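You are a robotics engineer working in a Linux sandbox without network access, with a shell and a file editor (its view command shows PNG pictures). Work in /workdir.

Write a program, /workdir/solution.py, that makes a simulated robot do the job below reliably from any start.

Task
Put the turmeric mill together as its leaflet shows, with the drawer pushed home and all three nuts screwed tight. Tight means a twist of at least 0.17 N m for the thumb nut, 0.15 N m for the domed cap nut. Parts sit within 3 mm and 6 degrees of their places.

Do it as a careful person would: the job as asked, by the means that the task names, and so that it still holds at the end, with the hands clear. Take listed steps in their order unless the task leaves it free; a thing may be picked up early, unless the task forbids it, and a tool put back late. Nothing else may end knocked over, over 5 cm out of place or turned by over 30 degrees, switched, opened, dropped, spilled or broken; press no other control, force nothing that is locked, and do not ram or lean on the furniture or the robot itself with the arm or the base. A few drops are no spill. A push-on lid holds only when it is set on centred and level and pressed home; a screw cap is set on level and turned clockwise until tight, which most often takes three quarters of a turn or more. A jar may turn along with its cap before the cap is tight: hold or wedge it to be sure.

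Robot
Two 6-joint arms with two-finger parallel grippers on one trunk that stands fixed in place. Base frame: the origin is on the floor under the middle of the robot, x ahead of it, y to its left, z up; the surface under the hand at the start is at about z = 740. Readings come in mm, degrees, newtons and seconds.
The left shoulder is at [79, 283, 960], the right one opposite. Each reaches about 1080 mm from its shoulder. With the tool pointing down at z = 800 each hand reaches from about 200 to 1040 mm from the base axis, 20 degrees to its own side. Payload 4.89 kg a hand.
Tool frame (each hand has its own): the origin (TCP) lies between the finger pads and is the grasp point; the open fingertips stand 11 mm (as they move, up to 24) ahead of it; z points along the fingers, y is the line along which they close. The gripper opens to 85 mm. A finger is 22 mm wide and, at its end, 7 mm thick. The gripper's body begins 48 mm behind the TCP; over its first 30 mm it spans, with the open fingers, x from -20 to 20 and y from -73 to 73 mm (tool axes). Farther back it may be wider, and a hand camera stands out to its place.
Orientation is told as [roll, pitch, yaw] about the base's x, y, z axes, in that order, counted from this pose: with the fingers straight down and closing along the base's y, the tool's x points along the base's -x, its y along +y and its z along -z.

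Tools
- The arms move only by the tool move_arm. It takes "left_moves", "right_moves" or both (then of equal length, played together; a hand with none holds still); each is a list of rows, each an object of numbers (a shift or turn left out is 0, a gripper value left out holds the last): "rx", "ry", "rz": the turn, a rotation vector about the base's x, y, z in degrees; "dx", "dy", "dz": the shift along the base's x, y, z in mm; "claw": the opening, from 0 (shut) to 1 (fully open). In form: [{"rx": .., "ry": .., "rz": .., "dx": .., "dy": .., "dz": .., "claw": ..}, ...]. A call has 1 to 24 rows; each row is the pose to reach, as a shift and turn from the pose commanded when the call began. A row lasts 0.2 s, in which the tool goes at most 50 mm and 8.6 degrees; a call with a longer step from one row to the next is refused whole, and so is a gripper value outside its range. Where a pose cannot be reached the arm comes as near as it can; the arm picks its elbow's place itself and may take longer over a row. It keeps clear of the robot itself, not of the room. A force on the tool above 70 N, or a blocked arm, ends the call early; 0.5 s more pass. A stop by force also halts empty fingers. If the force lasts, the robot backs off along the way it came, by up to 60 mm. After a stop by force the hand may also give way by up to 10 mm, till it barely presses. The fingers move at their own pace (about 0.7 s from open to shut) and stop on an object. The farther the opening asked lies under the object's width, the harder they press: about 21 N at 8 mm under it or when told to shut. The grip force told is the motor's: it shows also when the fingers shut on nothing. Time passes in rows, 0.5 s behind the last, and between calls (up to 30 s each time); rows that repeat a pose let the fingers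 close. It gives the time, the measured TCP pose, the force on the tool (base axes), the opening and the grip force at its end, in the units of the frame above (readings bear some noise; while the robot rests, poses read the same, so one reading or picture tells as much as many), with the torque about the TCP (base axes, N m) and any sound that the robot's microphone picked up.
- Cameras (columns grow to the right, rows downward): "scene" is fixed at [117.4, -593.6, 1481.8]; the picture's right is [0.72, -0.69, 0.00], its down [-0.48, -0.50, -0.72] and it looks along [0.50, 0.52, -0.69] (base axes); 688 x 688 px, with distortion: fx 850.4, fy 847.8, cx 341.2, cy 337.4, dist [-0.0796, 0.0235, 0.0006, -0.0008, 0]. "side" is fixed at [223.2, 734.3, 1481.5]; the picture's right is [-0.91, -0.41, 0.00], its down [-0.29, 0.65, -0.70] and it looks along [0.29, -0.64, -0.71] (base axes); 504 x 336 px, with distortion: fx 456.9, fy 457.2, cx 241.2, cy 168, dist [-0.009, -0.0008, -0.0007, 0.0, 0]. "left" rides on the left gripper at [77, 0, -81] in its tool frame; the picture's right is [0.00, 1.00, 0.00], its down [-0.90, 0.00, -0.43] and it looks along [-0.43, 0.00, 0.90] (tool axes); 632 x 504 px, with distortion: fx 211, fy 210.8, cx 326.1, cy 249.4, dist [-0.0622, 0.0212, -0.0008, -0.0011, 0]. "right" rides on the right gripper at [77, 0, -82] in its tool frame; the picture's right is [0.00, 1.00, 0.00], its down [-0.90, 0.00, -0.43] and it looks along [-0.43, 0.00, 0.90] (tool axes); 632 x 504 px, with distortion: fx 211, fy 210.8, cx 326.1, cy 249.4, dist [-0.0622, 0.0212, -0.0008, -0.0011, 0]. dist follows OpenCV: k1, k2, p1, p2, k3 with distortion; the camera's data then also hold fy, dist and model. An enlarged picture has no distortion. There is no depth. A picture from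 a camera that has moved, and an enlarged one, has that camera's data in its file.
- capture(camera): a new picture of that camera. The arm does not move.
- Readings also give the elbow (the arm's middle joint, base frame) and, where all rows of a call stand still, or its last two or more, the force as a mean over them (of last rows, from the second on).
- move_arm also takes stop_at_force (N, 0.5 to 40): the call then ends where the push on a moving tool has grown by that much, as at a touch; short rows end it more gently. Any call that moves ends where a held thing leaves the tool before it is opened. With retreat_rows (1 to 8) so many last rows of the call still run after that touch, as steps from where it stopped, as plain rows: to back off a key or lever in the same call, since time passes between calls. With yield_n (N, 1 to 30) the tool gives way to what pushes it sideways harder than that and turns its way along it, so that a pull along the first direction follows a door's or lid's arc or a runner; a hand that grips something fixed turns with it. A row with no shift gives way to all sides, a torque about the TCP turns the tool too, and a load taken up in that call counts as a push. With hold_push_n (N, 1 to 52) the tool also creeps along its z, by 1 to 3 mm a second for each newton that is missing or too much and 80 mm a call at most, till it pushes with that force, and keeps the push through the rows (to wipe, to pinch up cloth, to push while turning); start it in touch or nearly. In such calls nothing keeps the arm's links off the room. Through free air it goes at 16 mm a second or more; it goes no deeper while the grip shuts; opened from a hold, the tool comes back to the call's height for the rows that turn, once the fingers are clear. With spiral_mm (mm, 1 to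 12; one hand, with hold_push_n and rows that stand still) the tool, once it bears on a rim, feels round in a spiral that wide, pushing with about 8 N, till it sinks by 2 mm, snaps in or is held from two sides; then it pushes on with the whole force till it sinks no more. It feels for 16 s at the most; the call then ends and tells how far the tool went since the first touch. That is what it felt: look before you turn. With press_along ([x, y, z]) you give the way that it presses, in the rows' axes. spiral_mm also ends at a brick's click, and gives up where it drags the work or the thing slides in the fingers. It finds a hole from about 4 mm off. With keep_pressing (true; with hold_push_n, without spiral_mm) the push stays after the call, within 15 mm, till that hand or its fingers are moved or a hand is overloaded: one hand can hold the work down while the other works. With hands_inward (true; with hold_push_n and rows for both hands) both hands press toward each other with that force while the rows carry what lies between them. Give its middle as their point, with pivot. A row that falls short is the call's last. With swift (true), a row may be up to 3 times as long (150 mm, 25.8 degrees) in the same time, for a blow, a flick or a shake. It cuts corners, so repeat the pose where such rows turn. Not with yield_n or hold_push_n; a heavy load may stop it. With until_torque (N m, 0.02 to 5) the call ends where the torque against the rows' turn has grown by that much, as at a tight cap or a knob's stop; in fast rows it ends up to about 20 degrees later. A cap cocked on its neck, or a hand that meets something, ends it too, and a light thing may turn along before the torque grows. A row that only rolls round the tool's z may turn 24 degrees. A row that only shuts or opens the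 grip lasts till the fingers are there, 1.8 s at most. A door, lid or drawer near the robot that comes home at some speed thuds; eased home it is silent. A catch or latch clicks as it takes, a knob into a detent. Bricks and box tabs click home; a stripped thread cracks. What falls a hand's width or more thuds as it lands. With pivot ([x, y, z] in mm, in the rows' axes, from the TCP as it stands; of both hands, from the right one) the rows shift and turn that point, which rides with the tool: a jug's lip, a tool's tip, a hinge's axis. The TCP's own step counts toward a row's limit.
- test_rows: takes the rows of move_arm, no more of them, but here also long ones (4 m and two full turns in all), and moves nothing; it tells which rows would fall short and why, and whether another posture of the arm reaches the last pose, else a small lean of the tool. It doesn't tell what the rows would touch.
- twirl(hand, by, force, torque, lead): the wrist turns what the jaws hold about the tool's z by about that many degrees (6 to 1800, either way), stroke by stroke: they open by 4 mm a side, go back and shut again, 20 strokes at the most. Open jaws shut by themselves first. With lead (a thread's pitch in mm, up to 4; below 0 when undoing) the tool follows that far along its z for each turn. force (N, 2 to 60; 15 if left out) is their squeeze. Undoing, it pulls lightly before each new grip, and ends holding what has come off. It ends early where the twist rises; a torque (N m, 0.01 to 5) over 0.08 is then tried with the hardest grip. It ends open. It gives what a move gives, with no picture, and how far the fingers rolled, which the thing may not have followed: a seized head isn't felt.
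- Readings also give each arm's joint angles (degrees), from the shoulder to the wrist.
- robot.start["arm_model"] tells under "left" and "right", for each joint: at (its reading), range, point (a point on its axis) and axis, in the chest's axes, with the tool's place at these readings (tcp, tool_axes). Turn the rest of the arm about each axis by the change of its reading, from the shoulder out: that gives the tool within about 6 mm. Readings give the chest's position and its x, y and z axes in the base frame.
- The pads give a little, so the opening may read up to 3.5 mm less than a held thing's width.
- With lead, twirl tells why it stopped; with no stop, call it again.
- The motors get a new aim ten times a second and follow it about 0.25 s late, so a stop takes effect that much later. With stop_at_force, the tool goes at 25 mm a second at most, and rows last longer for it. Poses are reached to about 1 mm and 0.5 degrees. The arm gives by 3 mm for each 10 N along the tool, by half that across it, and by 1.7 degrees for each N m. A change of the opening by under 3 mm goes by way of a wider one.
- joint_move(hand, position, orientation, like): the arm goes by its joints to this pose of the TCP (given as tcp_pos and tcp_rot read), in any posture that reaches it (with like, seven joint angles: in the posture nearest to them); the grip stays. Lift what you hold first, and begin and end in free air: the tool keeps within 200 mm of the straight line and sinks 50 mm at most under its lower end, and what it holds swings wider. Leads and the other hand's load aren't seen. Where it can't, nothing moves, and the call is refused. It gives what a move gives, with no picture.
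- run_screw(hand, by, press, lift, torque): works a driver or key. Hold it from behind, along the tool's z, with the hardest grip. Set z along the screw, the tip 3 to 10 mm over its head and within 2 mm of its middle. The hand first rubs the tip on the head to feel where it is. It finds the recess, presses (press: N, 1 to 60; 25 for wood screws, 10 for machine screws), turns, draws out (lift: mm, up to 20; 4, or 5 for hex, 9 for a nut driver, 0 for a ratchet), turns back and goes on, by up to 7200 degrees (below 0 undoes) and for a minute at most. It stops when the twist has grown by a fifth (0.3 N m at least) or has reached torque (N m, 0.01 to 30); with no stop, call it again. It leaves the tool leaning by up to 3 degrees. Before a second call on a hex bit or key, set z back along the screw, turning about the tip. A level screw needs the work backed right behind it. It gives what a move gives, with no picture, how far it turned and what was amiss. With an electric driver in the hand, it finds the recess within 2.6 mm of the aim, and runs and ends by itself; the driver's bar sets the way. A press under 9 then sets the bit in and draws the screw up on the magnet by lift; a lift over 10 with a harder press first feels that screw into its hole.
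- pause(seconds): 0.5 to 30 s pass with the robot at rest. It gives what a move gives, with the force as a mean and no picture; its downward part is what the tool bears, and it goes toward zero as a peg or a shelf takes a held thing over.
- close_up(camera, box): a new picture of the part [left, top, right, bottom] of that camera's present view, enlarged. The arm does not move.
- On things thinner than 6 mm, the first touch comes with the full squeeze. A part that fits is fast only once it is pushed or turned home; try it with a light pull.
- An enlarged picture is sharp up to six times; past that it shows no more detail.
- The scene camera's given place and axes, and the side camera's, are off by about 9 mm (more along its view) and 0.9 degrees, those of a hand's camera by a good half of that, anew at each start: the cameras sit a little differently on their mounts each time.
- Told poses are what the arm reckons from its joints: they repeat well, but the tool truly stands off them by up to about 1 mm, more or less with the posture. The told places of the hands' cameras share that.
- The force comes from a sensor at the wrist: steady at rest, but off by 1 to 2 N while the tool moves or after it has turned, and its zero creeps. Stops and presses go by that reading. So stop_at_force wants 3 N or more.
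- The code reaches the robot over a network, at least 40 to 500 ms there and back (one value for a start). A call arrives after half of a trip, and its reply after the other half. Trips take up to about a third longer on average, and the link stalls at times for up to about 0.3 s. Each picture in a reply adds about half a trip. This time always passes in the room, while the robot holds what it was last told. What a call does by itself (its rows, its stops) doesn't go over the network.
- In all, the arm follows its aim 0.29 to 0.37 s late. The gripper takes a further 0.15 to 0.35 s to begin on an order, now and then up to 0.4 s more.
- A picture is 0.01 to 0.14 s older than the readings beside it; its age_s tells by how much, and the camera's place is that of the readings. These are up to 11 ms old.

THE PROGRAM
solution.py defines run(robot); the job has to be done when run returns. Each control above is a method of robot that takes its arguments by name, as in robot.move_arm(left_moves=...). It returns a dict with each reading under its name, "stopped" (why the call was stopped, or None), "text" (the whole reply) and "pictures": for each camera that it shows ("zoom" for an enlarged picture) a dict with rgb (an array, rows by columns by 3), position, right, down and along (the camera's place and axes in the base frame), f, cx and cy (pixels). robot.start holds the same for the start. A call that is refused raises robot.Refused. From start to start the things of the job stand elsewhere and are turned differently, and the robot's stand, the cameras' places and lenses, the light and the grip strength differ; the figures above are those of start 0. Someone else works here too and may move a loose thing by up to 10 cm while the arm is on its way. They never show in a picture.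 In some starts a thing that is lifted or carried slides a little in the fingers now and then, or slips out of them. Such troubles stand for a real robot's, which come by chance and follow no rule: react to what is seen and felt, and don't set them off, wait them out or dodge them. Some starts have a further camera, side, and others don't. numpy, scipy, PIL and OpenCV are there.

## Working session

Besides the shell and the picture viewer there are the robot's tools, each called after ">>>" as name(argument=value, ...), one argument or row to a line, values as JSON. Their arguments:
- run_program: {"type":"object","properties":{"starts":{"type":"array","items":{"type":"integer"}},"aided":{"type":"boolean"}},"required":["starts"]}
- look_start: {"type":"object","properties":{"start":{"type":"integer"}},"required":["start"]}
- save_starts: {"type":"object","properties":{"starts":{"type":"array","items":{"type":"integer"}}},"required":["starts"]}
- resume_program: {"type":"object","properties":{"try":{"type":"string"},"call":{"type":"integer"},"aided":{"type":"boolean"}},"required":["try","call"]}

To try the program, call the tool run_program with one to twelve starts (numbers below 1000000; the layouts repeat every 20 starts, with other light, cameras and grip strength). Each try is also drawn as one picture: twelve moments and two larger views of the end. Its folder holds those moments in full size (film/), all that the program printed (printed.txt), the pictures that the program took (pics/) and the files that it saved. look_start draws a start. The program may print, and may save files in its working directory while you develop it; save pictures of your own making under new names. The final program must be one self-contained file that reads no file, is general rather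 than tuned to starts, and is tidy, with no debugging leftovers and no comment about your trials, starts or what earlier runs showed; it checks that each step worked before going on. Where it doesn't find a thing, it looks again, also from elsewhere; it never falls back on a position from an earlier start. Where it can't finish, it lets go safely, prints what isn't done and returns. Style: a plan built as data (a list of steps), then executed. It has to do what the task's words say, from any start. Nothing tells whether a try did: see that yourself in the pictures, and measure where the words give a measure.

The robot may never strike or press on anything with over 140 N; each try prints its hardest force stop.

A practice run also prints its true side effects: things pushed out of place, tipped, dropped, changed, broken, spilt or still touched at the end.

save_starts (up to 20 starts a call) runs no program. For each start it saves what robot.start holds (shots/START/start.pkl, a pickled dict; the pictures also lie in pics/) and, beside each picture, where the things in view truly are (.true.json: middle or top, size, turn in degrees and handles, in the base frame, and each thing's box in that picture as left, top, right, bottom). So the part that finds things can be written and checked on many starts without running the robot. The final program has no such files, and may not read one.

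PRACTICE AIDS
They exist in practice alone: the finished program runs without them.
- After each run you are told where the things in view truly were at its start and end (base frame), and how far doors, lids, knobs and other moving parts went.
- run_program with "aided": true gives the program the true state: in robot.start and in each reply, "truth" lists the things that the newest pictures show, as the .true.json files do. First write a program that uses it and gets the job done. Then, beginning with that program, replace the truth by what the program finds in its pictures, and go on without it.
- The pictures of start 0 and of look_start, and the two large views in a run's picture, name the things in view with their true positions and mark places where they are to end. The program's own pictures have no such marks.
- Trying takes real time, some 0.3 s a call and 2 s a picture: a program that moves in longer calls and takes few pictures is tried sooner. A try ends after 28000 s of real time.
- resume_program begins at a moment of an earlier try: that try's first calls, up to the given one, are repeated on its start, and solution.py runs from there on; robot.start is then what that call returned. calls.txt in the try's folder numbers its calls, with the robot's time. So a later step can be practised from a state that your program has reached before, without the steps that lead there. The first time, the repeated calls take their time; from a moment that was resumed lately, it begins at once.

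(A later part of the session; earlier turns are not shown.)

```bash
cd /workdir/my; wc -l src/*.py; cat src/30_vision.py
```

```text
    92 src/10_head.py
   361 src/20_shapes.py
   388 src/30_vision.py
   288 src/40_arm.py
   399 src/50_bench.py
   452 src/60_job.py
    51 src/70_plan.py
  2031 total
# ---------------------------------------------------------------- seeing

TALLEST = 270.0


def ramp(value, zero, one):
    return np.clip((value - zero) / (one - zero), 0, 1)


def sample(image, pixels, smooth=cv2.INTER_LINEAR):
    pixels = pixels.astype(np.float32)
    return cv2.remap(image, pixels[..., 0], pixels[..., 1], smooth)


def robust(errors, scale):
    """Errors reshaped so that a least-squares fit pays little heed to the large ones."""
    return np.sign(errors) * scale * np.sqrt(np.log1p((errors / scale) ** 2))


class View:
    """A picture from a hand's camera, with the tool's pose when it was taken."""

    def __init__(self, picture, tcp, opening, mount):
        self.rgb = picture['rgb']
        self.focal, self.middle = picture['f'], np.array([picture['cx'], picture['cy']])
        axes = np.column_stack([picture['right'], picture['down'], picture['along']])
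        self.tool = Rotation.from_matrix(axes).as_matrix() @ CAMERA_AXES.T
        self.tcp, self.opening, self.mount = np.array(tcp, float), opening, mount

    def camera(self, mount=None):
        mount = self.mount if mount is None else mount
        turn = Rotation.from_rotvec(mount[3:6], degrees=True).as_matrix()
        return self.tcp + self.tool @ (CAMERA_PLACE + mount[:3]), self.tool @ CAMERA_AXES @ turn

    def project(self, points, mount=None):
        eye, axes = self.camera(mount)
        seen = (points[..., :3] - eye) @ axes
        return seen[..., :2] / np.maximum(seen[..., 2:], 5.0) * self.focal + self.middle

    def scale(self, point):
        """Pixels to a millimetre at this point."""
        eye, axes = self.camera()
        return self.focal / max((point[:3] - eye) @ axes[:, 2], 5.0)

    def ground(self):
        """The stretch of table in the picture, as its lowest and highest x and y."""
        eye, axes = self.camera()
        rows, columns = self.rgb.shape[:2]
        corners = np.array([(0, 0), (columns, 0), (0, rows), (columns, rows)])
        rays = np.column_stack([(corners - self.middle) / self.focal, np.ones(4)]) @ axes.T
        spots = eye + rays * ((eye[2] - TABLE) / np.maximum(-rays[:, 2:], 0.6))
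        return spots[:, :2].min(0), spots[:, :2].max(0)

    def cover(self, blocks, grow=0):
        """A mask of the pixels that these convex blocks take up."""
        mask = np.zeros(self.rgb.shape[:2], np.uint8)
        for block in blocks:
            pixels = np.clip(self.project(block), -1e4, 1e4).astype(np.int32)
            cv2.fillConvexPoly(mask, cv2.convexHull(pixels), 1)
        return cv2.dilate(mask, np.ones((2 * grow + 1,) * 2, np.uint8))

    def unhidden(self, parts=()):
        """1 where neither a finger nor one of these parts is in the way, else 0."""
        blocks = [moved(block, self.tool, self.tcp) for block in gripper_blocks(self.opening)]
        blocks += [part.world(np.vstack([block, block * [1, 1, 0]])) for part in parts for block in part.shape.blocks]
        mask = 1 - self.cover(blocks, 3).astype(np.float32)
        mask[:4] = mask[-4:] = mask[:, :4] = mask[:, -4:] = 0
        return mask

    @cached_property
    def tones(self):
        """Brightness and two colour differences, weighted so that shadows make weak edges."""
        red, green, blue = cv2.split(cv2.GaussianBlur(np.sqrt(self.rgb.astype(np.float32) / 255), (0, 0), 0.8))
        return cv2.merge([(red + green + blue) * 0.58, (red - green) * 1.8, (green - blue) * 1.8])

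    @cached_property
    def paints(self):
        """How much each pixel has of each paint, judged against the colour of the table's wood."""
        red, green, blue = cv2.split(np.log(cv2.GaussianBlur(self.rgb.astype(np.float32), (0, 0), 1.0) + 8))
        redness, warmth = red - green, green - blue
        wood = (warmth > 0.25) & (warmth < 0.75) & (redness > 0.03) & (redness < 0.8 * warmth)
        if wood.mean() < 0.01:
            wood[:] = True
        redness = redness - float(np.median(redness[wood]))
        warmth = warmth / max(float(np.median(warmth[wood])), 0.25)
        light = green - float(np.median(green[wood]))
        brown = ramp(redness + 0.35 * (1 - warmth), 0.07, 0.14) * ramp(warmth, 0.25, 0.4)
        return {
            'grey': ramp(warmth, 0.72, 0.52) * ramp(light, -0.75, -0.45),
            'black': ramp(warmth, 0.8, 0.6) * ramp(light, -0.25, -0.5),
            'dark': ramp(warmth, 1.15, 0.9) * ramp(light, -0.15, -0.4),
            'brass': ramp(warmth, 1.3, 1.7),
            'brown': brown,
            'glare': ramp(np.minimum(red, blue), 5.3, 5.45),
            'wood': ramp(warmth, 0.58, 0.72) * ramp(warmth, 1.5, 1.3) * ramp(light, -0.9, -0.6) * (1 - brown),
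        }

    def edge_profiles(self, samples, reach, mount=None):
        """Each sample's pixel and normal, and the strength of an edge at each offset along that normal."""
        pixels = self.project(samples, mount)
        along = self.project(samples[:, :3] + 0.1 * samples[:, 3:], mount) - pixels
        along /= np.linalg.norm(along, axis=1, keepdims=True) + 1e-9
        normals = along[:, ::-1] * [-1, 1]
        offsets = np.arange(-np.ceil(reach) - 1, np.ceil(reach) + 1.1, 0.5)
        across = pixels[:, None] + normals[:, None] * offsets[:, None]
        tones = np.mean([sample(self.tones, across + along[:, None] * k, cv2.INTER_CUBIC) for k in range(-2, 3)], 0)
        return pixels, normals, offsets[1:-1], np.linalg.norm(tones[:, 2:] - tones[:, :-2], axis=2)

    def find_edges(self, samples, reach, mask, mount=None):
        """The clearest edge within reach of each sample: pixels, normals, and weights (0 where none shows)."""
        pixels, normals, offsets, strength = self.edge_profiles(samples, reach, mount)
        left, peak, right = strength[:, :-2], strength[:, 1:-1], strength[:, 2:]
        merit = peak * (peak >= left) * (peak >= right) * np.exp(-(offsets[1:-1] / reach) ** 2)
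        pick = np.arange(len(samples)), merit.argmax(1)
        bend = np.minimum(left[pick] - 2 * peak[pick] + right[pick], -1e-9)
        shift = offsets[1:-1][pick[1]] + 0.25 * (left[pick] - right[pick]) / bend * (merit[pick] > 0)
        weight = ramp(peak[pick], 0.008, 0.035) * (merit[pick] > 0) * sample(mask, pixels[None])[0]
        return pixels + normals * shift[:, None], normals, weight

    def edge_errors(self, samples, edges, mount=None):
        pixels, normals, weight = edges
        return ((self.project(samples, mount) - pixels) * normals).sum(1) * weight


def sweep(view, shape, edges, low, high, cell, yaws, mask, base):
    """How well the shape fits the picture at each cell between low and high: its best score and yaw there."""
    pad = int(shape.radius / cell) + 3
    columns, rows = ((high - low) / cell).astype(int) + 1
    xs, ys = low[0] + cell * np.arange(-pad, columns + pad), low[1] + cell * np.arange(-pad, rows + pad)
    blur = max(0.4 * cell * view.scale(at_height((low + high) / 2, base)), 0.3)
    layers = cv2.GaussianBlur(np.dstack([view.tones, view.paints[shape.paint]]), (0, 0), blur)
    stride = 3 if cell > 2 else 1
    edges, painted = edges[::stride], shape.painted[::stride]

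    @cache
    def level(z):
        pixels = view.project(np.dstack(np.broadcast_arrays(xs[None], ys[:, None], base + z)))
        flat, seen = sample(layers, pixels), cv2.erode(sample(mask, pixels), np.ones((3, 3), np.uint8))
        gx, gy = (cv2.Sobel(flat[..., :3], cv2.CV_32F, i, 1 - i) / 8 for i in (1, 0))
        straight, slanted = (gy * gy - gx * gx).sum(2), (-2 * gx * gy).sum(2)
        weight = seen / (np.hypot(straight, slanted) + 0.02 ** 2)
        return straight * weight, slanted * weight, flat[..., 3] * seen

    @cache
    def votes(z, direction):
        if direction is None:
            return level(z)[2] * (0.35 / len(painted))
        cosine, sine, _ = heading(2 * direction) * 0.65 / len(edges)
        return level(z)[0] * float(cosine) + level(z)[1] * float(sine)

    scores = np.zeros((len(yaws), rows, columns), np.float32)
    points = np.vstack([edges[:, :3], painted])
    directions = np.degrees(np.arctan2(edges[:, 4], edges[:, 3]))
    for total, yaw in zip(scores, yaws):
        spots = np.round((points @ spin(yaw).T)[:, :2] / cell).astype(int) + pad
        kinds = list(np.round((directions + yaw) / 15) * 15 % 180) + [None] * len(painted)
        for (column, row), z, kind in zip(spots, points[:, 2], kinds):
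            total += votes(z, kind)[row:row + rows, column:column + columns]
    return scores.max(0), np.asarray(yaws, float)[scores.argmax(0)]


def fit_pose(view, samples_at, guess, spread, mask, reaches=(1.5, 0.8)):
    """Adjusts the numbers in guess till the edge samples that they give lie on the picture's edges."""
    values = np.array(guess, float)
    scale = view.scale(samples_at(values).mean(0))
    for reach in reaches:
        reach = max(reach * scale, 1.5)
        edges = view.find_edges(samples_at(values), reach, mask)
        values = least_squares(lambda v: np.r_[robust(view.edge_errors(samples_at(v), edges), reach / 4),
                                               (v - guess) / spread], values, max_nfev=12).x
    return values


def support(view, samples, mask):
    """The share of the samples that lie on an edge, and the share that is in view."""
    slack = max(0.6 * view.scale(samples.mean(0)), 1.0)
    pixels, _, offsets, strength = view.edge_profiles(samples, 3 * slack)
    near = strength[:, np.abs(offsets) <= slack].max(1)
    seen = sample(mask, pixels[None])[0]
    clear = ramp(near, 0.01, 0.04) * ramp(near / (strength.max(1) + 1e-6), 0.3, 0.8)
    return float((clear * seen).sum() / max(seen.sum(), 1.0)), float(seen.mean())


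def paint_share(view, paint, points, mask):
    pixels = view.project(points)[None]
    seen = sample(mask, pixels)
    return float((sample(view.paints[paint], pixels) * seen).sum() / max(seen.sum(), 1.0))


def measure(view, guess, mask, slack=3.0, hand=None):
    """The part as it stands in the picture, found within slack of the guess, with a score up to 1.

    A part in a hand with this yaw stays midway between the fingers, and square to them if they are on its flats.
    """
    shape, z, axes = guess.shape, guess.place[2], spin(hand or 0)[:2, :2]
    cell, turning = max(0.6, slack / 12), shape.period and (hand is None or len(shape.grip.turns) > 2)
    turns = np.arange(-1.5 * slack, 1.51 * slack, 1.5 * cell) / shape.radius if turning else np.zeros(1)
    outline, low = shape.outline(guess.local(view.camera()[0])), guess.place[:2] - slack
    scores, yaws = sweep(view, shape, outline, low, low + 2 * slack, cell, guess.yaw + np.degrees(turns), mask, z)
    shifts = (cell * np.indices(scores.shape)[::-1].reshape(2, -1).T - slack) @ axes
    best = np.argmax(scores.ravel() - (hand is not None) * (np.abs(shifts[:, 1]) > 0.5))

    def part_at(values):
        return Part(shape, at_height(guess.place[:2] + axes @ values[:2], z), values[2])

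    part = part_at(fit_pose(view, lambda values: part_at(values).world(outline), [*shifts[best], yaws.flat[best]],
                            [3, 3 if hand is None else 0.05, 3 if turning else 0.01], mask))
    edges, seen = support(view, part.world(outline), mask)
    paint, glare = (paint_share(view, kind, part.world(shape.painted), mask) for kind in (shape.paint, 'glare'))
    part.clarity = edges * ramp(seen, 0.2, 0.6)
    part.score = part.clarity * (0.2 + 0.8 * ramp(paint + glare / 2, 0.1, 0.7))
    return part


def peaks(view, shape, low, high, cell, mask, base, count):
    """Rough guesses at such a part between low and high, the likeliest first."""
    low, high = np.maximum(low, view.ground()[0]), np.minimum(high, view.ground()[1])
    if (high <= low).any():
        return
    yaws = np.arange(0, shape.period, 140 * cell / shape.radius) if shape.period else [0]
    scores, best_yaws = sweep(view, shape, shape.edges, low, high, cell, yaws, mask, base)
    for _ in range(count):
        row, column = np.unravel_index(scores.argmax(), scores.shape)
        if scores[row, column] > 0.2:
            place = at_height(low + cell * np.array([column, row]), base)
            yield Part(shape, place, best_yaws[row, column], float(scores[row, column]))
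        cv2.circle(scores, (int(column), int(row)), int(15 / cell), 0, -1)


def find_part(views, shape, others, base, near=np.zeros(2), reach=2000.0):
    """The best match for such a part on the table, apart from the others, or None."""
    masks = [view.unhidden(others) for view in views]
    taken = cKDTree(np.vstack([part.world(part.shape.solid)[:, :2] for part in others] + [(1e4, 0)]))
    guesses = [guess for view, mask in zip(views, masks) for guess in
               peaks(view, shape, near[:2] - reach, near[:2] + reach, 2.5 if shape.period else 1.3, mask, base, 4)]
    found, tried = [], []
    for guess in sorted(guesses, key=lambda guess: -guess.score):
        if len(tried) == 6 or any(gap(guess.place, old.place) < 4 and abs(wrap(guess.yaw - old.yaw)) < 9
                                  for old in tried):
            continue
        tried.append(guess)
        sights = []
        for view, mask in zip(views, masks):
            if sample(mask, view.project(guess.world(shape.edges))[None]).mean() > 0.6:
                part = measure(view, guess, mask, 4.0)
                around = paint_share(view, 'wood', part.world(shape.surround), mask)
                part.score *= 0.1 + 0.9 * ramp(around, 0.45, 0.8)
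                sights.append(part)
        if sights:
            part = max(sights, key=lambda sight: sight.score)
            overlap = np.mean(taken.query(part.world(shape.solid)[:, :2])[0] < 3)
            part.score = (part.score + np.mean([sight.score for sight in sights])) / 2 * ramp(overlap, 0.6, 0.3)
            found.append(part)
    best = max(found, key=lambda part: part.score, default=None)
    return best if best and best.score > shape.match else None


def find_strays(view, shape, others, base):
    """Spots with the part's paint on them and bare table round them, the clearest first."""
    cell, (low, high) = 2.0, view.ground()
    xs, ys = (np.arange(a, b, cell) for a, b in zip(low, high))
    pixels = view.project(np.dstack(np.broadcast_arrays(xs[None], ys[:, None], base + 10)))
    seen = sample(view.unhidden(others), pixels)
    paint, odd = sample(view.paints[shape.paint], pixels) * seen, (1 - sample(view.paints['wood'], pixels)) * seen
    wide = 2 * int(min(shape.rests[0].radius, 45) * 1.5 / cell) + 9
    scores = cv2.blur(paint, (7, 7)) * ramp(cv2.blur(odd, (wide, wide)), 0.7, 0.4)
    while scores.max() > 0.15:
        row, column = np.unravel_index(scores.argmax(), scores.shape)
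        yield np.array([xs[column], ys[row], base])
        cv2.circle(scores, (int(column), int(row)), int(30 / cell), 0, -1)


def evidence(view, part, mask):
    """How much of the part's edges the picture shows, less how much of them it doesn't."""
    shape, eye = part.shape, part.local(view.camera()[0])
    samples = part.world(shape.round.outline(eye, 0) if shape.round and not shape.tilt else shape.outline(eye))
    slack, strengths = max(0.5 * view.scale(samples.mean(0)), 1.0), []
    for ways in (samples[:, 3:], np.cross(samples[:, 3:], UP)):
        pixels, _, offsets, strength = view.edge_profiles(np.hstack([samples[:, :3], ways]), slack)
        strengths.append(strength[:, np.abs(offsets) <= slack].max(1) ** 2)
    along, across = strengths
    return float(((along - across) / (along + across + 0.015 ** 2) - 0.5) @ sample(mask, pixels[None])[0])


def find_resting(view, shape, near, others):
    """The part near this spot, in whichever way of resting explains most of a picture from straight above, or None."""
    mask, found = view.unhidden(others), []
    for rest in shape.rests:
        low, high = near[:2] - rest.radius - 5, near[:2] + rest.radius + 5
        for guess in peaks(view, rest, low, high, 1.0, mask, near[2], 1):
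            turns = (0, 90, 180, 270) if rest.tilt % 180 else (0,)
            found += [measure(view, replace(guess, yaw=guess.yaw + turn), mask) for turn in turns]
    found = [part for part in found if part.score > part.shape.match]
    return max(found, key=lambda part: 50 * part.clarity + evidence(view, part, mask), default=None)


def find_hexagon(view, collar):
    """The foot and yaw of the shaft's hexagon, from its near flats and its shoulder in the collar, or None."""
    def rim(values):
        return arc(6, z, *values[:2], toward - 90, toward + 90, 0.6)

    def flats(values):
        bearings = toward + np.arange(-75, 76, 5.0)
        return np.array([[*(at_height(values, z) + heading(way) * 3.78 / heading(off)[0]), *heading(way - off + 90)]
                         for way, off in zip(bearings, wrap(bearings - values[2] - 30, 60))])

    mask = view.unhidden()
    collar = measure(view, collar, mask)
    toward, z = bearing(view.camera()[0] - collar.place), collar.place[2] + 14
    middle = fit_pose(view, rim, collar.place[:2], 2, mask, (1.2, 0.8, 0.4))
    fits = [fit_pose(view, lambda v: np.vstack([flats(v), rim(v)]), [*middle, yaw], [1, 1, 60], mask, (0.5, 0.3, 0.3))
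            for yaw in range(0, 60, 15)]
    best = max(fits, key=lambda values: view.edge_profiles(flats(values), 1)[3][:, 2].mean())
    if collar.clarity > 0.4 and support(view, rim(best), mask)[0] > 0.6:
        return Part(SHAFT, at_height(best, z), best[2])
    return None


def find_box(view, near=np.zeros(2), reach=2000.0):
    """The box in a picture whose camera may sit a little off its told place, or None."""
    mask = view.unhidden()
    for guess in peaks(view, BOX, near[:2] - reach, near[:2] + reach, 4.0, mask, TABLE, 1):
        pose = fit_pose(view, lambda v: moved(BOX.edges, spin(v[3]), v[:3]), [*guess.place, guess.yaw],
                        [20, 20, 20, 10], mask, (8, 4, 2, 1))
        box = Part(BOX, pose[:3], pose[3])
        edges, seen = support(view, box.world(BOX.edges), mask)
        box.score = edges * seen * paint_share(view, 'brown', box.world(BOX.painted), mask)
        if box.score > 0.3:
            return box
    return None


def calibrate(box_views, boxes, finger_view):
    """The camera's mount and the box, fitted to the edges of the box and of the open fingers."""
    def box_edges(values):
        return moved(BOX.edges, spin(values[9]), values[6:9])

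    def errors(values):
        pairs = [(view, box_edges(values), found) for view, found in zip(box_views, edges)]
        pairs += [(finger_view, pads, pad_edges)] if pad_edges else []
        misses = [robust(view.edge_errors(samples, found, values[:6]), softness) for view, samples, found in pairs]
        return np.concatenate(misses + [values[:3] / 10, values[3:6] / 0.7, [(values[8] - TABLE) / 2]])

    pads = moved(PAD_EDGES, finger_view.tool, finger_view.tcp)
    yaws = [boxes[0].yaw + wrap(box.yaw - boxes[0].yaw, 90) for box in boxes]
    edges = [view.find_edges(moved(BOX.edges, spin(yaw), box.place), 3, view.unhidden())
             for view, box, yaw in zip(box_views, boxes, yaws)]
    pad_edges, softness = None, 5.0
    values = least_squares(errors, np.r_[np.zeros(6), boxes[0].place[:2], TABLE, yaws[0]]).x
    for reach in (14, 7, 3, 2):
        edges = [view.find_edges(box_edges(values), 3, view.unhidden(), values[:6]) for view in box_views]
        pad_edges = finger_view.find_edges(pads, reach, np.ones(finger_view.rgb.shape[:2], np.float32), values[:6])
        softness = max(reach / 8, 0.4)
        values = least_squares(errors, values).x
    return values[:6], Part(BOX, values[6:9], values[9])


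def opening_contrast(view, box):
    """How much less red the box's front wall is in the middle than at its ends; it is so where the drawer goes in."""
    def redness(x0, x1):
        wall = np.vstack([line((x0, -62, z), (x1, -62, z), 2) for z in (20, 25, 30, 35)])
        red, green, _ = np.median(sample(view.rgb, view.project(box.world(wall))[None])[0], 0) + 8.0
        return np.log(red / green)

    return float(min(redness(-56, -38), redness(38, 56)) - redness(-22, 22))


def map_clutter(views, parts):
    """Points on top of whatever is neither bare table nor a part, taken to be higher the wider it is."""
    cell = 5.0
    grid = np.dstack(np.broadcast_arrays(np.arange(150, 1150, cell)[None], np.arange(-800, 800, cell)[:, None], TABLE))
    framed, shown, wood = np.zeros((3, *grid.shape[:2]))
    for view in views:
        pixels = view.project(grid)
        clear = sample(view.unhidden(parts), pixels) > 0.99
        framed += sample(view.unhidden(), pixels) > 0.99
        shown += clear
        wood += clear * sample(view.paints['wood'], pixels)
    clutter = ((framed == 0) | (wood < 0.5 * shown)).astype(np.uint8)
    for operation, size in ((cv2.MORPH_OPEN, 2), (cv2.MORPH_CLOSE, 9), (cv2.MORPH_OPEN, 5)):
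        clutter = cv2.morphologyEx(clutter, operation, np.ones((size, size), np.uint8))
    count, regions, sizes, _ = cv2.connectedComponentsWithStats(1 - clutter)
    if count > 1:
        clutter = (regions != 1 + sizes[1:, cv2.CC_STAT_AREA].argmax()).astype(np.uint8)
    grid[..., 2] += np.minimum(20 + 2.6 * cell * cv2.distanceTransform(clutter, cv2.DIST_L2, 5), TALLEST)
    return grid[::2, ::2][clutter[::2, ::2] > 0]
```

```bash
cd /workdir/my; cat src/50_bench.py
```

```text
# ---------------------------------------------------------------- finding, fetching and setting down

HIGH = TABLE + 300
SURVEY_WINDOW = (168, 30, 484, 282)
FINGER_WINDOW = (186, 230, 466, 454)
SURVEY_STOPS = (477, 637, 797)
LOOK_HEIGHT = 75.0
LEAST_ROOM, GOOD_ROOM = 4.5, 13.0
IMPOSSIBLE = -np.inf


def clearance(points, obstacles):
    """The least distance, up to 30, from the points to the columns under the obstacle points."""
    near = ((obstacles[:, :2] > points[:, :2].min(0) - 30) & (obstacles[:, :2] < points[:, :2].max(0) + 30)).all(1)
    obstacles = obstacles[near & (obstacles[:, 2] > points[:, 2].min() - 30)].astype(np.float32)
    if not len(obstacles):
        return 30.0
    points = points[points[:, 2] < obstacles[:, 2].max() + 30].astype(np.float32)
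    x, y, z = (points[:, i, None] - obstacles[:, i] for i in range(3))
    return float(np.sqrt(min((x * x + y * y + np.maximum(z, 0) ** 2).min(), 900.0)))


def parking_pose(arm):
    return Pose(np.array([450, 470 * arm.side, HIGH]), 0)


def any_use(arm, hold):
    return 0.0


def can_tip(arm, hold):
    return 0.0 if hold.pitch > 0 else IMPOSSIBLE


@dataclass
class Grasp:
    """A way to take a part, with the room that it leaves round the hand."""
    merit: float
    room: float
    arm: Arm
    part: Part
    grip: Grip
    turn: float

    def pose(self):
        yaw = self.part.yaw + self.turn
        place = self.part.point(*self.grip.spot) + self.grip.ahead * heading(yaw)
        return self.arm.unwound(Pose(place, yaw, self.grip.pitch))


class Bench:
    """What is known of the table and the parts on it, and the ways to move among them.

    A `use` is a function that tells how well an arm, with a given hold on a part, could do what comes next.
    """

    def __init__(self, robot):
        readings = dict(robot.start)
        self.arms = [Arm(robot, name, readings) for name in ('left', 'right')]
        self.box, self.parts = None, [Part(shape) for shape in LOOSE_PARTS]
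        self.views, self.clutter, self.keep_free = [], np.zeros((0, 3)), np.zeros((0, 3))
        self.misses = []       # the poses in which a hand has failed to take a part

    def other(self, arm):
        return next(other for other in self.arms if other is not arm)

    def loose(self, shape=None):
        return [part for part in self.parts if not part.fitted and shape in (None, part.shape.rests[0])]

    def standing(self, *skip):
        """The box and the parts whose places are known, but for these and any in a hand."""
        skip += tuple(arm.hold.part for arm in self.arms if arm.hold)
        return [part for part in [self.box] + self.parts if part and part.place is not None and part not in skip]

    def obstacles(self, arm, *skip):
        other = self.other(arm)
        points = [self.clutter] + [part.world(part.shape.solid) for part in self.standing(*skip)]
        return np.vstack(points + [other.body(other.aim)] * other.busy)

    # Moving about

    def safe_height(self, arm, poses, opening):
        """The lowest height of the TCP at which the hand and its load pass over everything in these poses."""
        def cells(points):
            return tuple(np.clip(np.round((points[:, :2] + [0, 1000]) / 5).astype(int), 0, 399).T)

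        tops, obstacles = np.full((400, 400), TABLE, np.float32), self.obstacles(arm)
        np.maximum.at(tops, cells(obstacles), obstacles[:, 2])
        tops = cv2.dilate(tops, cv2.getStructuringElement(cv2.MORPH_ELLIPSE, (9, 9)))
        bodies = [(pose, arm.body(pose, width)) for pose in poses for width in {arm.opening, opening}]
        return max(pose.place[2] + (tops[cells(body)] - body[:, 2]).max() + 16 for pose, body in bodies)

    def travel(self, arm, goal, opening=None, alone=True):
        """Takes the hand up, across and down to a pose in free air."""
        other = self.other(arm)
        if alone and not (other.parked or other.busy):
            self.park(other)
        goal = arm.unwound(goal)
        z = self.safe_height(arm, [arm.aim] + arm.aim.steps_to(goal, 20), opening)
        if gap(arm.aim.place, goal.place) < 5 and arm.aim.angle_to(goal) < 3 and opening in (None, arm.opening):
            z = TABLE
        corners = [arm.aim.at(z)] * bool(z > arm.aim.place[2]) + [goal.at(z)] * bool(z > goal.place[2])
        if opening is not None and z > arm.aim.place[2]:
            arm.move(corners.pop(0))
        arm.move(*corners, goal, opening=opening)

    def raised(self, arm, pose, opening=None):
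        """The pose, lifted if need be till the hand is clear of everything."""
        return pose.at(max(pose.place[2], self.safe_height(arm, [pose], opening)))

    def park(self, arm):
        self.travel(arm, parking_pose(arm), alone=False)
        arm.parked = True

    # Looking

    def survey(self):
        """Pictures of the whole table, taken by both hands from high up."""
        self.views = []
        for x in SURVEY_STOPS:
            move_both({arm: Pose(np.array([x, 210 * arm.side, HIGH]), 0) for arm in self.arms}, FULL_OPEN)
            self.views += [arm.view(SURVEY_WINDOW) for arm in self.arms]
        move_both({arm: parking_pose(arm) for arm in self.arms})
        for arm in self.arms:
            arm.parked = True

    def more_views(self, near=None):
        """New pictures from high up, one at a time, beginning over the given point."""
        spots = [(x, y) for y in (0, -210, 210, -420, 420) for x in (400, 560, 720)]
        if near is not None:
            spots = [near[:2] - [20, 0]] + sorted(spots, key=lambda spot: gap(spot, near))
        for yaw in (0, 90):
            for spot in spots:
                poses = {arm: Pose(at_height(np.array(spot) + 77 * heading(yaw * arm.side)[:2], HIGH), yaw * arm.side)
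                         for arm in self.arms if not arm.busy}
                poses = {arm: arm.within_reach(pose) for arm, pose in poses.items() if arm.side * spot[1] > -220}
                if poses:
                    arm = max(poses, key=lambda arm: arm.side * spot[1] + 150 * (not arm.parked))
                    self.travel(arm, poses[arm], FULL_OPEN)
                    yield arm, arm.view(SURVEY_WINDOW)

    def inspect(self, part, spot):
        """Looks straight down on a spot, and tells whether the part lies there."""
        options = [(arm, Pose(at_height(spot, TABLE + 120) + 77 * heading(yaw), yaw))
                   for arm in self.arms for yaw in range(-135, 136, 45) if not arm.busy]
        options = [(arm, self.raised(arm, pose, FULL_OPEN)) for arm, pose in options]
        options = [(arm, pose) for arm, pose in options if arm.reaches(pose)]
        if not options:
            return False
        arm, pose = min(options, key=lambda option: option[1].place[2] + 40 * option[0].parked
                        + abs(option[1].yaw - option[0].aim.yaw) / 5)
        self.travel(arm, pose, FULL_OPEN)
        reach = 2 * max(rest.radius for rest in part.shape.rests) + 10
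        view = arm.look_at(spot + disc(reach, 0, step=reach))
        found = find_resting(view, part.shape, at_height(spot, arm.table), self.standing())
        if found:
            part.shape, part.place, part.yaw = found.shape, found.place, found.yaw
        return found is not None

    def search(self, part):
        """Looks about till the part is found, standing or fallen over, beginning where it was last."""
        tried = []
        for arm, view in islice(self.more_views(part.last), 5 if any(arm.busy for arm in self.arms) else None):
            found = find_part([view], part.shape.rests[0], self.standing(), arm.table)
            strays = (spot for spot in find_strays(view, part.shape, self.standing(), arm.table)
                      if clearance(spot[None], self.clutter) > 8)
            spots = chain([found.place] if found else [], strays)
            for spot in islice((spot for spot in spots if all(gap(spot, old) > 15 for old in tried)), 3):
                tried.append(spot)
                if self.inspect(part, spot):
                    return
        raise Missing(f'the {part.shape.name} is nowhere to be seen')

    def find_lost(self):
        for part in self.loose():
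            if part.place is None:
                self.search(part)

    def find_box(self):
        self.survey()
        boxes = [box for box in map(find_box, self.views) if box]
        extra = (find_box(view) for _, view in self.more_views())
        self.box = max(boxes, key=lambda box: box.score) if boxes else next(filter(None, extra), None)
        if self.box is None:
            raise Trouble('the box is nowhere to be seen')
        self.box.place[2] = TABLE

    def calibrate_cameras(self):
        """Finds how each camera really sits on its hand, and the table's height as that arm reckons it."""
        for arm in self.arms:
            views, boxes = [], []
            for yaw in (40, -60):
                self.travel(arm, Pose(self.box.place + 190 * UP, yaw * arm.side), FULL_OPEN)
                views.append(arm.view((166, 72, 486, 327)))
                boxes.append(find_box(views[-1], self.box.place, 130))
                if boxes[-1] is None:
                    self.find_box()
                    raise Trouble('the box was not where it had been')
                self.box.place[:2] = boxes[-1].place[:2]
            self.park(arm)
            fingers = arm.view(FINGER_WINDOW)
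            arm.mount[:], box = calibrate(views, boxes, fingers)
            if min(support(view, box.world(BOX.edges), view.unhidden())[0] for view in views) < 0.75:
                arm.mount[:] = 0
                raise Trouble(f'the pictures of the {arm.name} camera do not agree')
            self.box, arm.table = box, box.place[2]
            self.views += views

    def find_front(self):
        """Looks at the box's faces till it finds the one with the drawer's opening."""
        faces = [Part(BOX, self.box.place, self.box.yaw + turn) for turn in (0, 90, 180, 270)]
        for face in sorted(faces, key=lambda face: -abs(heading(face.yaw)[1] - 0.1)):
            eye = face.point(0, -190, 250)
            poses = [(arm, arm.unwound(Pose(eye + 77 * heading(face.yaw + turn), face.yaw + turn)))
                     for arm in self.arms for turn in (0, 45, 90, 135, 180)]
            arm, pose = min(((arm, pose) for arm, pose in poses if arm.reaches(pose)),
                            key=lambda option: abs(option[1].yaw) - option[0].side * eye[1])
            self.travel(arm, pose, FULL_OPEN)
            view = arm.look_at(face.world(slab(-80, 80, -80, 0, BOX_TOP, 40)))
            self.views.append(view)
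            if opening_contrast(view, face) > 0.08:
                self.box.yaw = wrap(face.yaw)
                return
        raise Trouble('no face of the box shows an opening')

    def find_parts(self):
        """Finds each loose part in the pictures so far, or else in new ones, and notes what else is on the table."""
        for part in self.loose():
            found = find_part(self.views, part.shape, self.standing(part), self.box.place[2])
            if found:
                part.place, part.yaw = found.place, found.yaw
        self.clutter = map_clutter(self.views, self.standing())
        for part in self.loose():
            if part.place is None:
                self.search(part)
                self.clutter = self.clutter[np.hypot(*(self.clutter - part.place).T[:2]) > part.shape.radius + 40]

    def track_box(self, arm, view, hiding=()):
        """Measures the box anew, and with it what is fitted. Tells whether it was still about where it had been."""
        fitted = [part for part in self.parts if part.fitted]
        guess = Part(BOX, at_height(self.box.place, arm.table), self.box.yaw)
        on_top = [part for part in fitted if part.shape is not DRAWER]
        box = measure(view, guess, view.unhidden([*on_top, *hiding]), 4.0)
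        stayed = box.score > 0.3
        if not stayed:
            box = find_box(view, guess.place, 130)
            if box is None:
                return False
            box.place[2], box.yaw = arm.table, guess.yaw + wrap(box.yaw - guess.yaw, 90)
        for part in fitted:
            part.place, part.yaw = box.world(self.box.local(part.place))[0], part.yaw + box.yaw - self.box.yaw
        self.box = box
        return stayed

    def look_at_box(self, arm, yaw):
        for height in (215, 300, 300):
            pose = arm.unwound(Pose(self.box.place + height * UP, yaw))
            self.travel(arm, arm.within_reach(self.raised(arm, pose)))
            hiding = [arm.hold.part_at(arm.aim)] if arm.hold else []
            if self.track_box(arm, arm.look_at(self.box.world(disc(0.5 * height, BOX_TOP, step=50))), hiding):
                return
        raise Trouble('the box is not where it had been')

    # Fetching

    def best_grasp(self, part, use, rough=False):
        """The arm and the turn of the hand that suit the part, its neighbours and its use best, or None."""
        options, grips = [], part.shape.grips + (part.shape.rough_grips if rough else ())
        for arm in [arm for arm in self.arms if not arm.busy]:
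            obstacles = self.obstacles(arm, part)
            for grasp in (Grasp(0.0, 0.0, arm, part, grip, turn) for grip in grips for turn in grip.turns):
                pose = grasp.pose()
                above = pose.shifted(LOOK_HEIGHT * UP)
                grasp.merit = use(arm, Hold.of(part, pose)) if arm.reaches(pose) and arm.reaches(above) else IMPOSSIBLE
                if grasp.merit > IMPOSSIBLE:
                    grasp.room = min(clearance(arm.hull(pose, grasp.grip.opening), obstacles), GOOD_ROOM)
                    grasp.room -= 5 * sum(pose.resembles(miss) for miss in self.misses)
                    grasp.merit += (grasp.room - (grasp.room < LEAST_ROOM) * (65 - 10 * grasp.room)
                                    + min(arm.posture(above)[0], 100) / 40 + min(arm.side * part.place[1], 0) / 100
                                    - abs(pose.yaw - arm.aim.yaw) / 120 - 0.5 * arm.parked - 6 * grasp.grip.rough)
                    options.append(grasp)
        return max(options, key=lambda grasp: grasp.merit, default=None)

    def handy(self, part, use):
        grasp = self.best_grasp(part, use)
        return grasp is not None and grasp.room >= LEAST_ROOM

    def pick(self, grasp):
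        """Looks at the part from close by and takes it. Tells whether it is in the hand."""
        arm, part, grip = grasp.arm, grasp.part, grasp.grip
        part.place[2] = arm.table
        self.travel(arm, grasp.pose().shifted(LOOK_HEIGHT * UP), grip.opening)
        view = arm.look_at(part.world(np.vstack([part.shape.solid, part.shape.surround])))
        seen = measure(view, part, view.unhidden(), 8.0)
        if seen.score < part.shape.match:
            part.lose(part.place)
            return False
        stayed = gap(seen.place, part.place) < 6
        part.place, part.yaw = seen.place, seen.yaw
        if not stayed:
            return False
        pose = grasp.pose()
        above = pose.at(arm.aim.place[2])
        arm.move(above)
        if not arm.move(pose, step=GENTLE, feel=5):
            pose = replace(pose, place=arm.read('tcp_pos'))
            if abs(arm.shut() - grip.width) < 2.5 or grip.rough and arm.opening > 6:
                arm.hold = replace(Hold.of(part, pose), rough=grip.rough)
                arm.hold.offset[1] = -(spin(arm.hold.turn) @ grip.spot)[1]
                return True
            arm.open(grip.opening)
        self.misses.append(pose)
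        arm.move(above)
        return False

    def fetch(self, parts, use):
        """Takes one of these parts so that it can be used, first standing it up or making room if need be."""
        for _ in range(14):
            self.find_lost()
            lying = [part for part in parts if part.shape.tilt][:1]
            wanted, need = (lying, can_tip) if lying else (parts, use)
            grasps = filter(None, (self.best_grasp(part, need) for part in wanted))
            grasp = max(grasps, key=lambda grasp: grasp.merit, default=None)
            if grasp is None or grasp.room < LEAST_ROOM:
                if self.make_room(grasp.part if grasp else wanted[0], need):
                    continue
            if grasp is None:
                raise Missing(f'the {parts[0].shape.name} is out of reach')
            if self.pick(grasp):
                if not lying:
                    return grasp.arm
                self.tip_over(grasp.arm, use)
        raise Missing(f'the {parts[0].shape.name} could not be taken')

    def tip_over(self, arm, use):
        """Sets a fallen part down again with the hand leaning the other way, which turns it toward upright."""
        part, hold = arm.hold.part, arm.hold.tipped()
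        part.shape, arm.hold = hold.part.shape, replace(hold, part=part)
        self.set_down(arm, can_tip if part.shape.tilt else use)
        if not part.shape.tilt:
            part.lose(part.place)
            self.inspect(part, part.last)

    def make_room(self, part, use):
        """Moves the part, or else a neighbour that hems it in, to a free spot. Tells whether anything was moved."""
        solid = part.world(part.shape.solid * [1, 1, 0])
        neighbours = [other for other in self.standing(part, self.box) if not other.fitted
                      and gap(other.place, part.place) < other.shape.radius + part.shape.radius + 50]
        neighbours.sort(key=lambda other: clearance(solid, other.world(other.shape.solid)))
        grasps = filter(None, (self.best_grasp(other, any_use, rough=True) for other in [part] + neighbours))
        grasp = max(grasps, key=lambda grasp: min(grasp.room, LEAST_ROOM), default=None)
        if grasp is None or grasp.room < 1:
            return False
        if self.pick(grasp):
            self.set_down(grasp.arm, *((use,) if grasp.part is part else (any_use, part)))
        return True

    def free_pose(self, arm, use, away_from):
        """The nearest pose in which the held part stands free on the table and can be taken again for its use."""
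        hold, shape = arm.hold, arm.hold.part.shape
        obstacles, here = self.obstacles(arm), hold.part_at(arm.aim)
        taken = cKDTree(np.vstack([obstacles, self.keep_free])[:, :2])
        spots = [np.array([x, self.box.place[1] + y, arm.table])
                 for x in range(330, 800, 20) for y in range(-340, 341, 20)]
        if away_from:
            spots = [spot for spot in spots if gap(spot, away_from.place) > shape.radius + away_from.shape.radius + 60]
        for margin in (35, 18):
            for spot in sorted(spots, key=lambda spot: gap(spot, here.place) + 0.3 * gap(spot, self.box.place)):
                for turn in (0, 45, -45, 90, -90, 135, -135, 180) if taken.query(spot[:2])[0] > margin else ():
                    part, pose = Part(shape, spot, here.yaw + turn), arm.unwound(hold.pose_for(spot, here.yaw + turn))
                    if (taken.query(part.world(shape.solid)[:, :2])[0].min() > margin
                            and arm.reaches(pose) and arm.reaches(pose.shifted(LOOK_HEIGHT * UP))
                            and clearance(arm.hull(pose, shape.grip.opening), obstacles) > 10):
                        grasp = self.best_grasp(part, use)
                        if grasp and grasp.room > 10:
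                            return pose
                        if not shape.period:
                            break
        raise Missing(f'there is no free spot for the {shape.name}')

    def set_down(self, arm, use=any_use, away_from=None):
        """Stands the held part on a free spot."""
        pose, rough = self.free_pose(arm, use, away_from), arm.hold.rough
        self.travel(arm, pose.shifted(25 * UP))
        arm.move(pose.shifted(-3 * UP), step=CAREFUL, feel=4)
        part = self.let_go(arm)
        part.place[2] = arm.table
        if rough:
            part.lose(part.place)
        arm.move(arm.aim.shifted(LOOK_HEIGHT * UP))

    @staticmethod
    def let_go(arm):
        part, now = arm.hold.part, arm.hold.part_at(replace(arm.aim, place=arm.read('tcp_pos')))
        part.place, part.yaw = now.place, now.yaw
        arm.open(part.shape.grip.opening)
        return part
```

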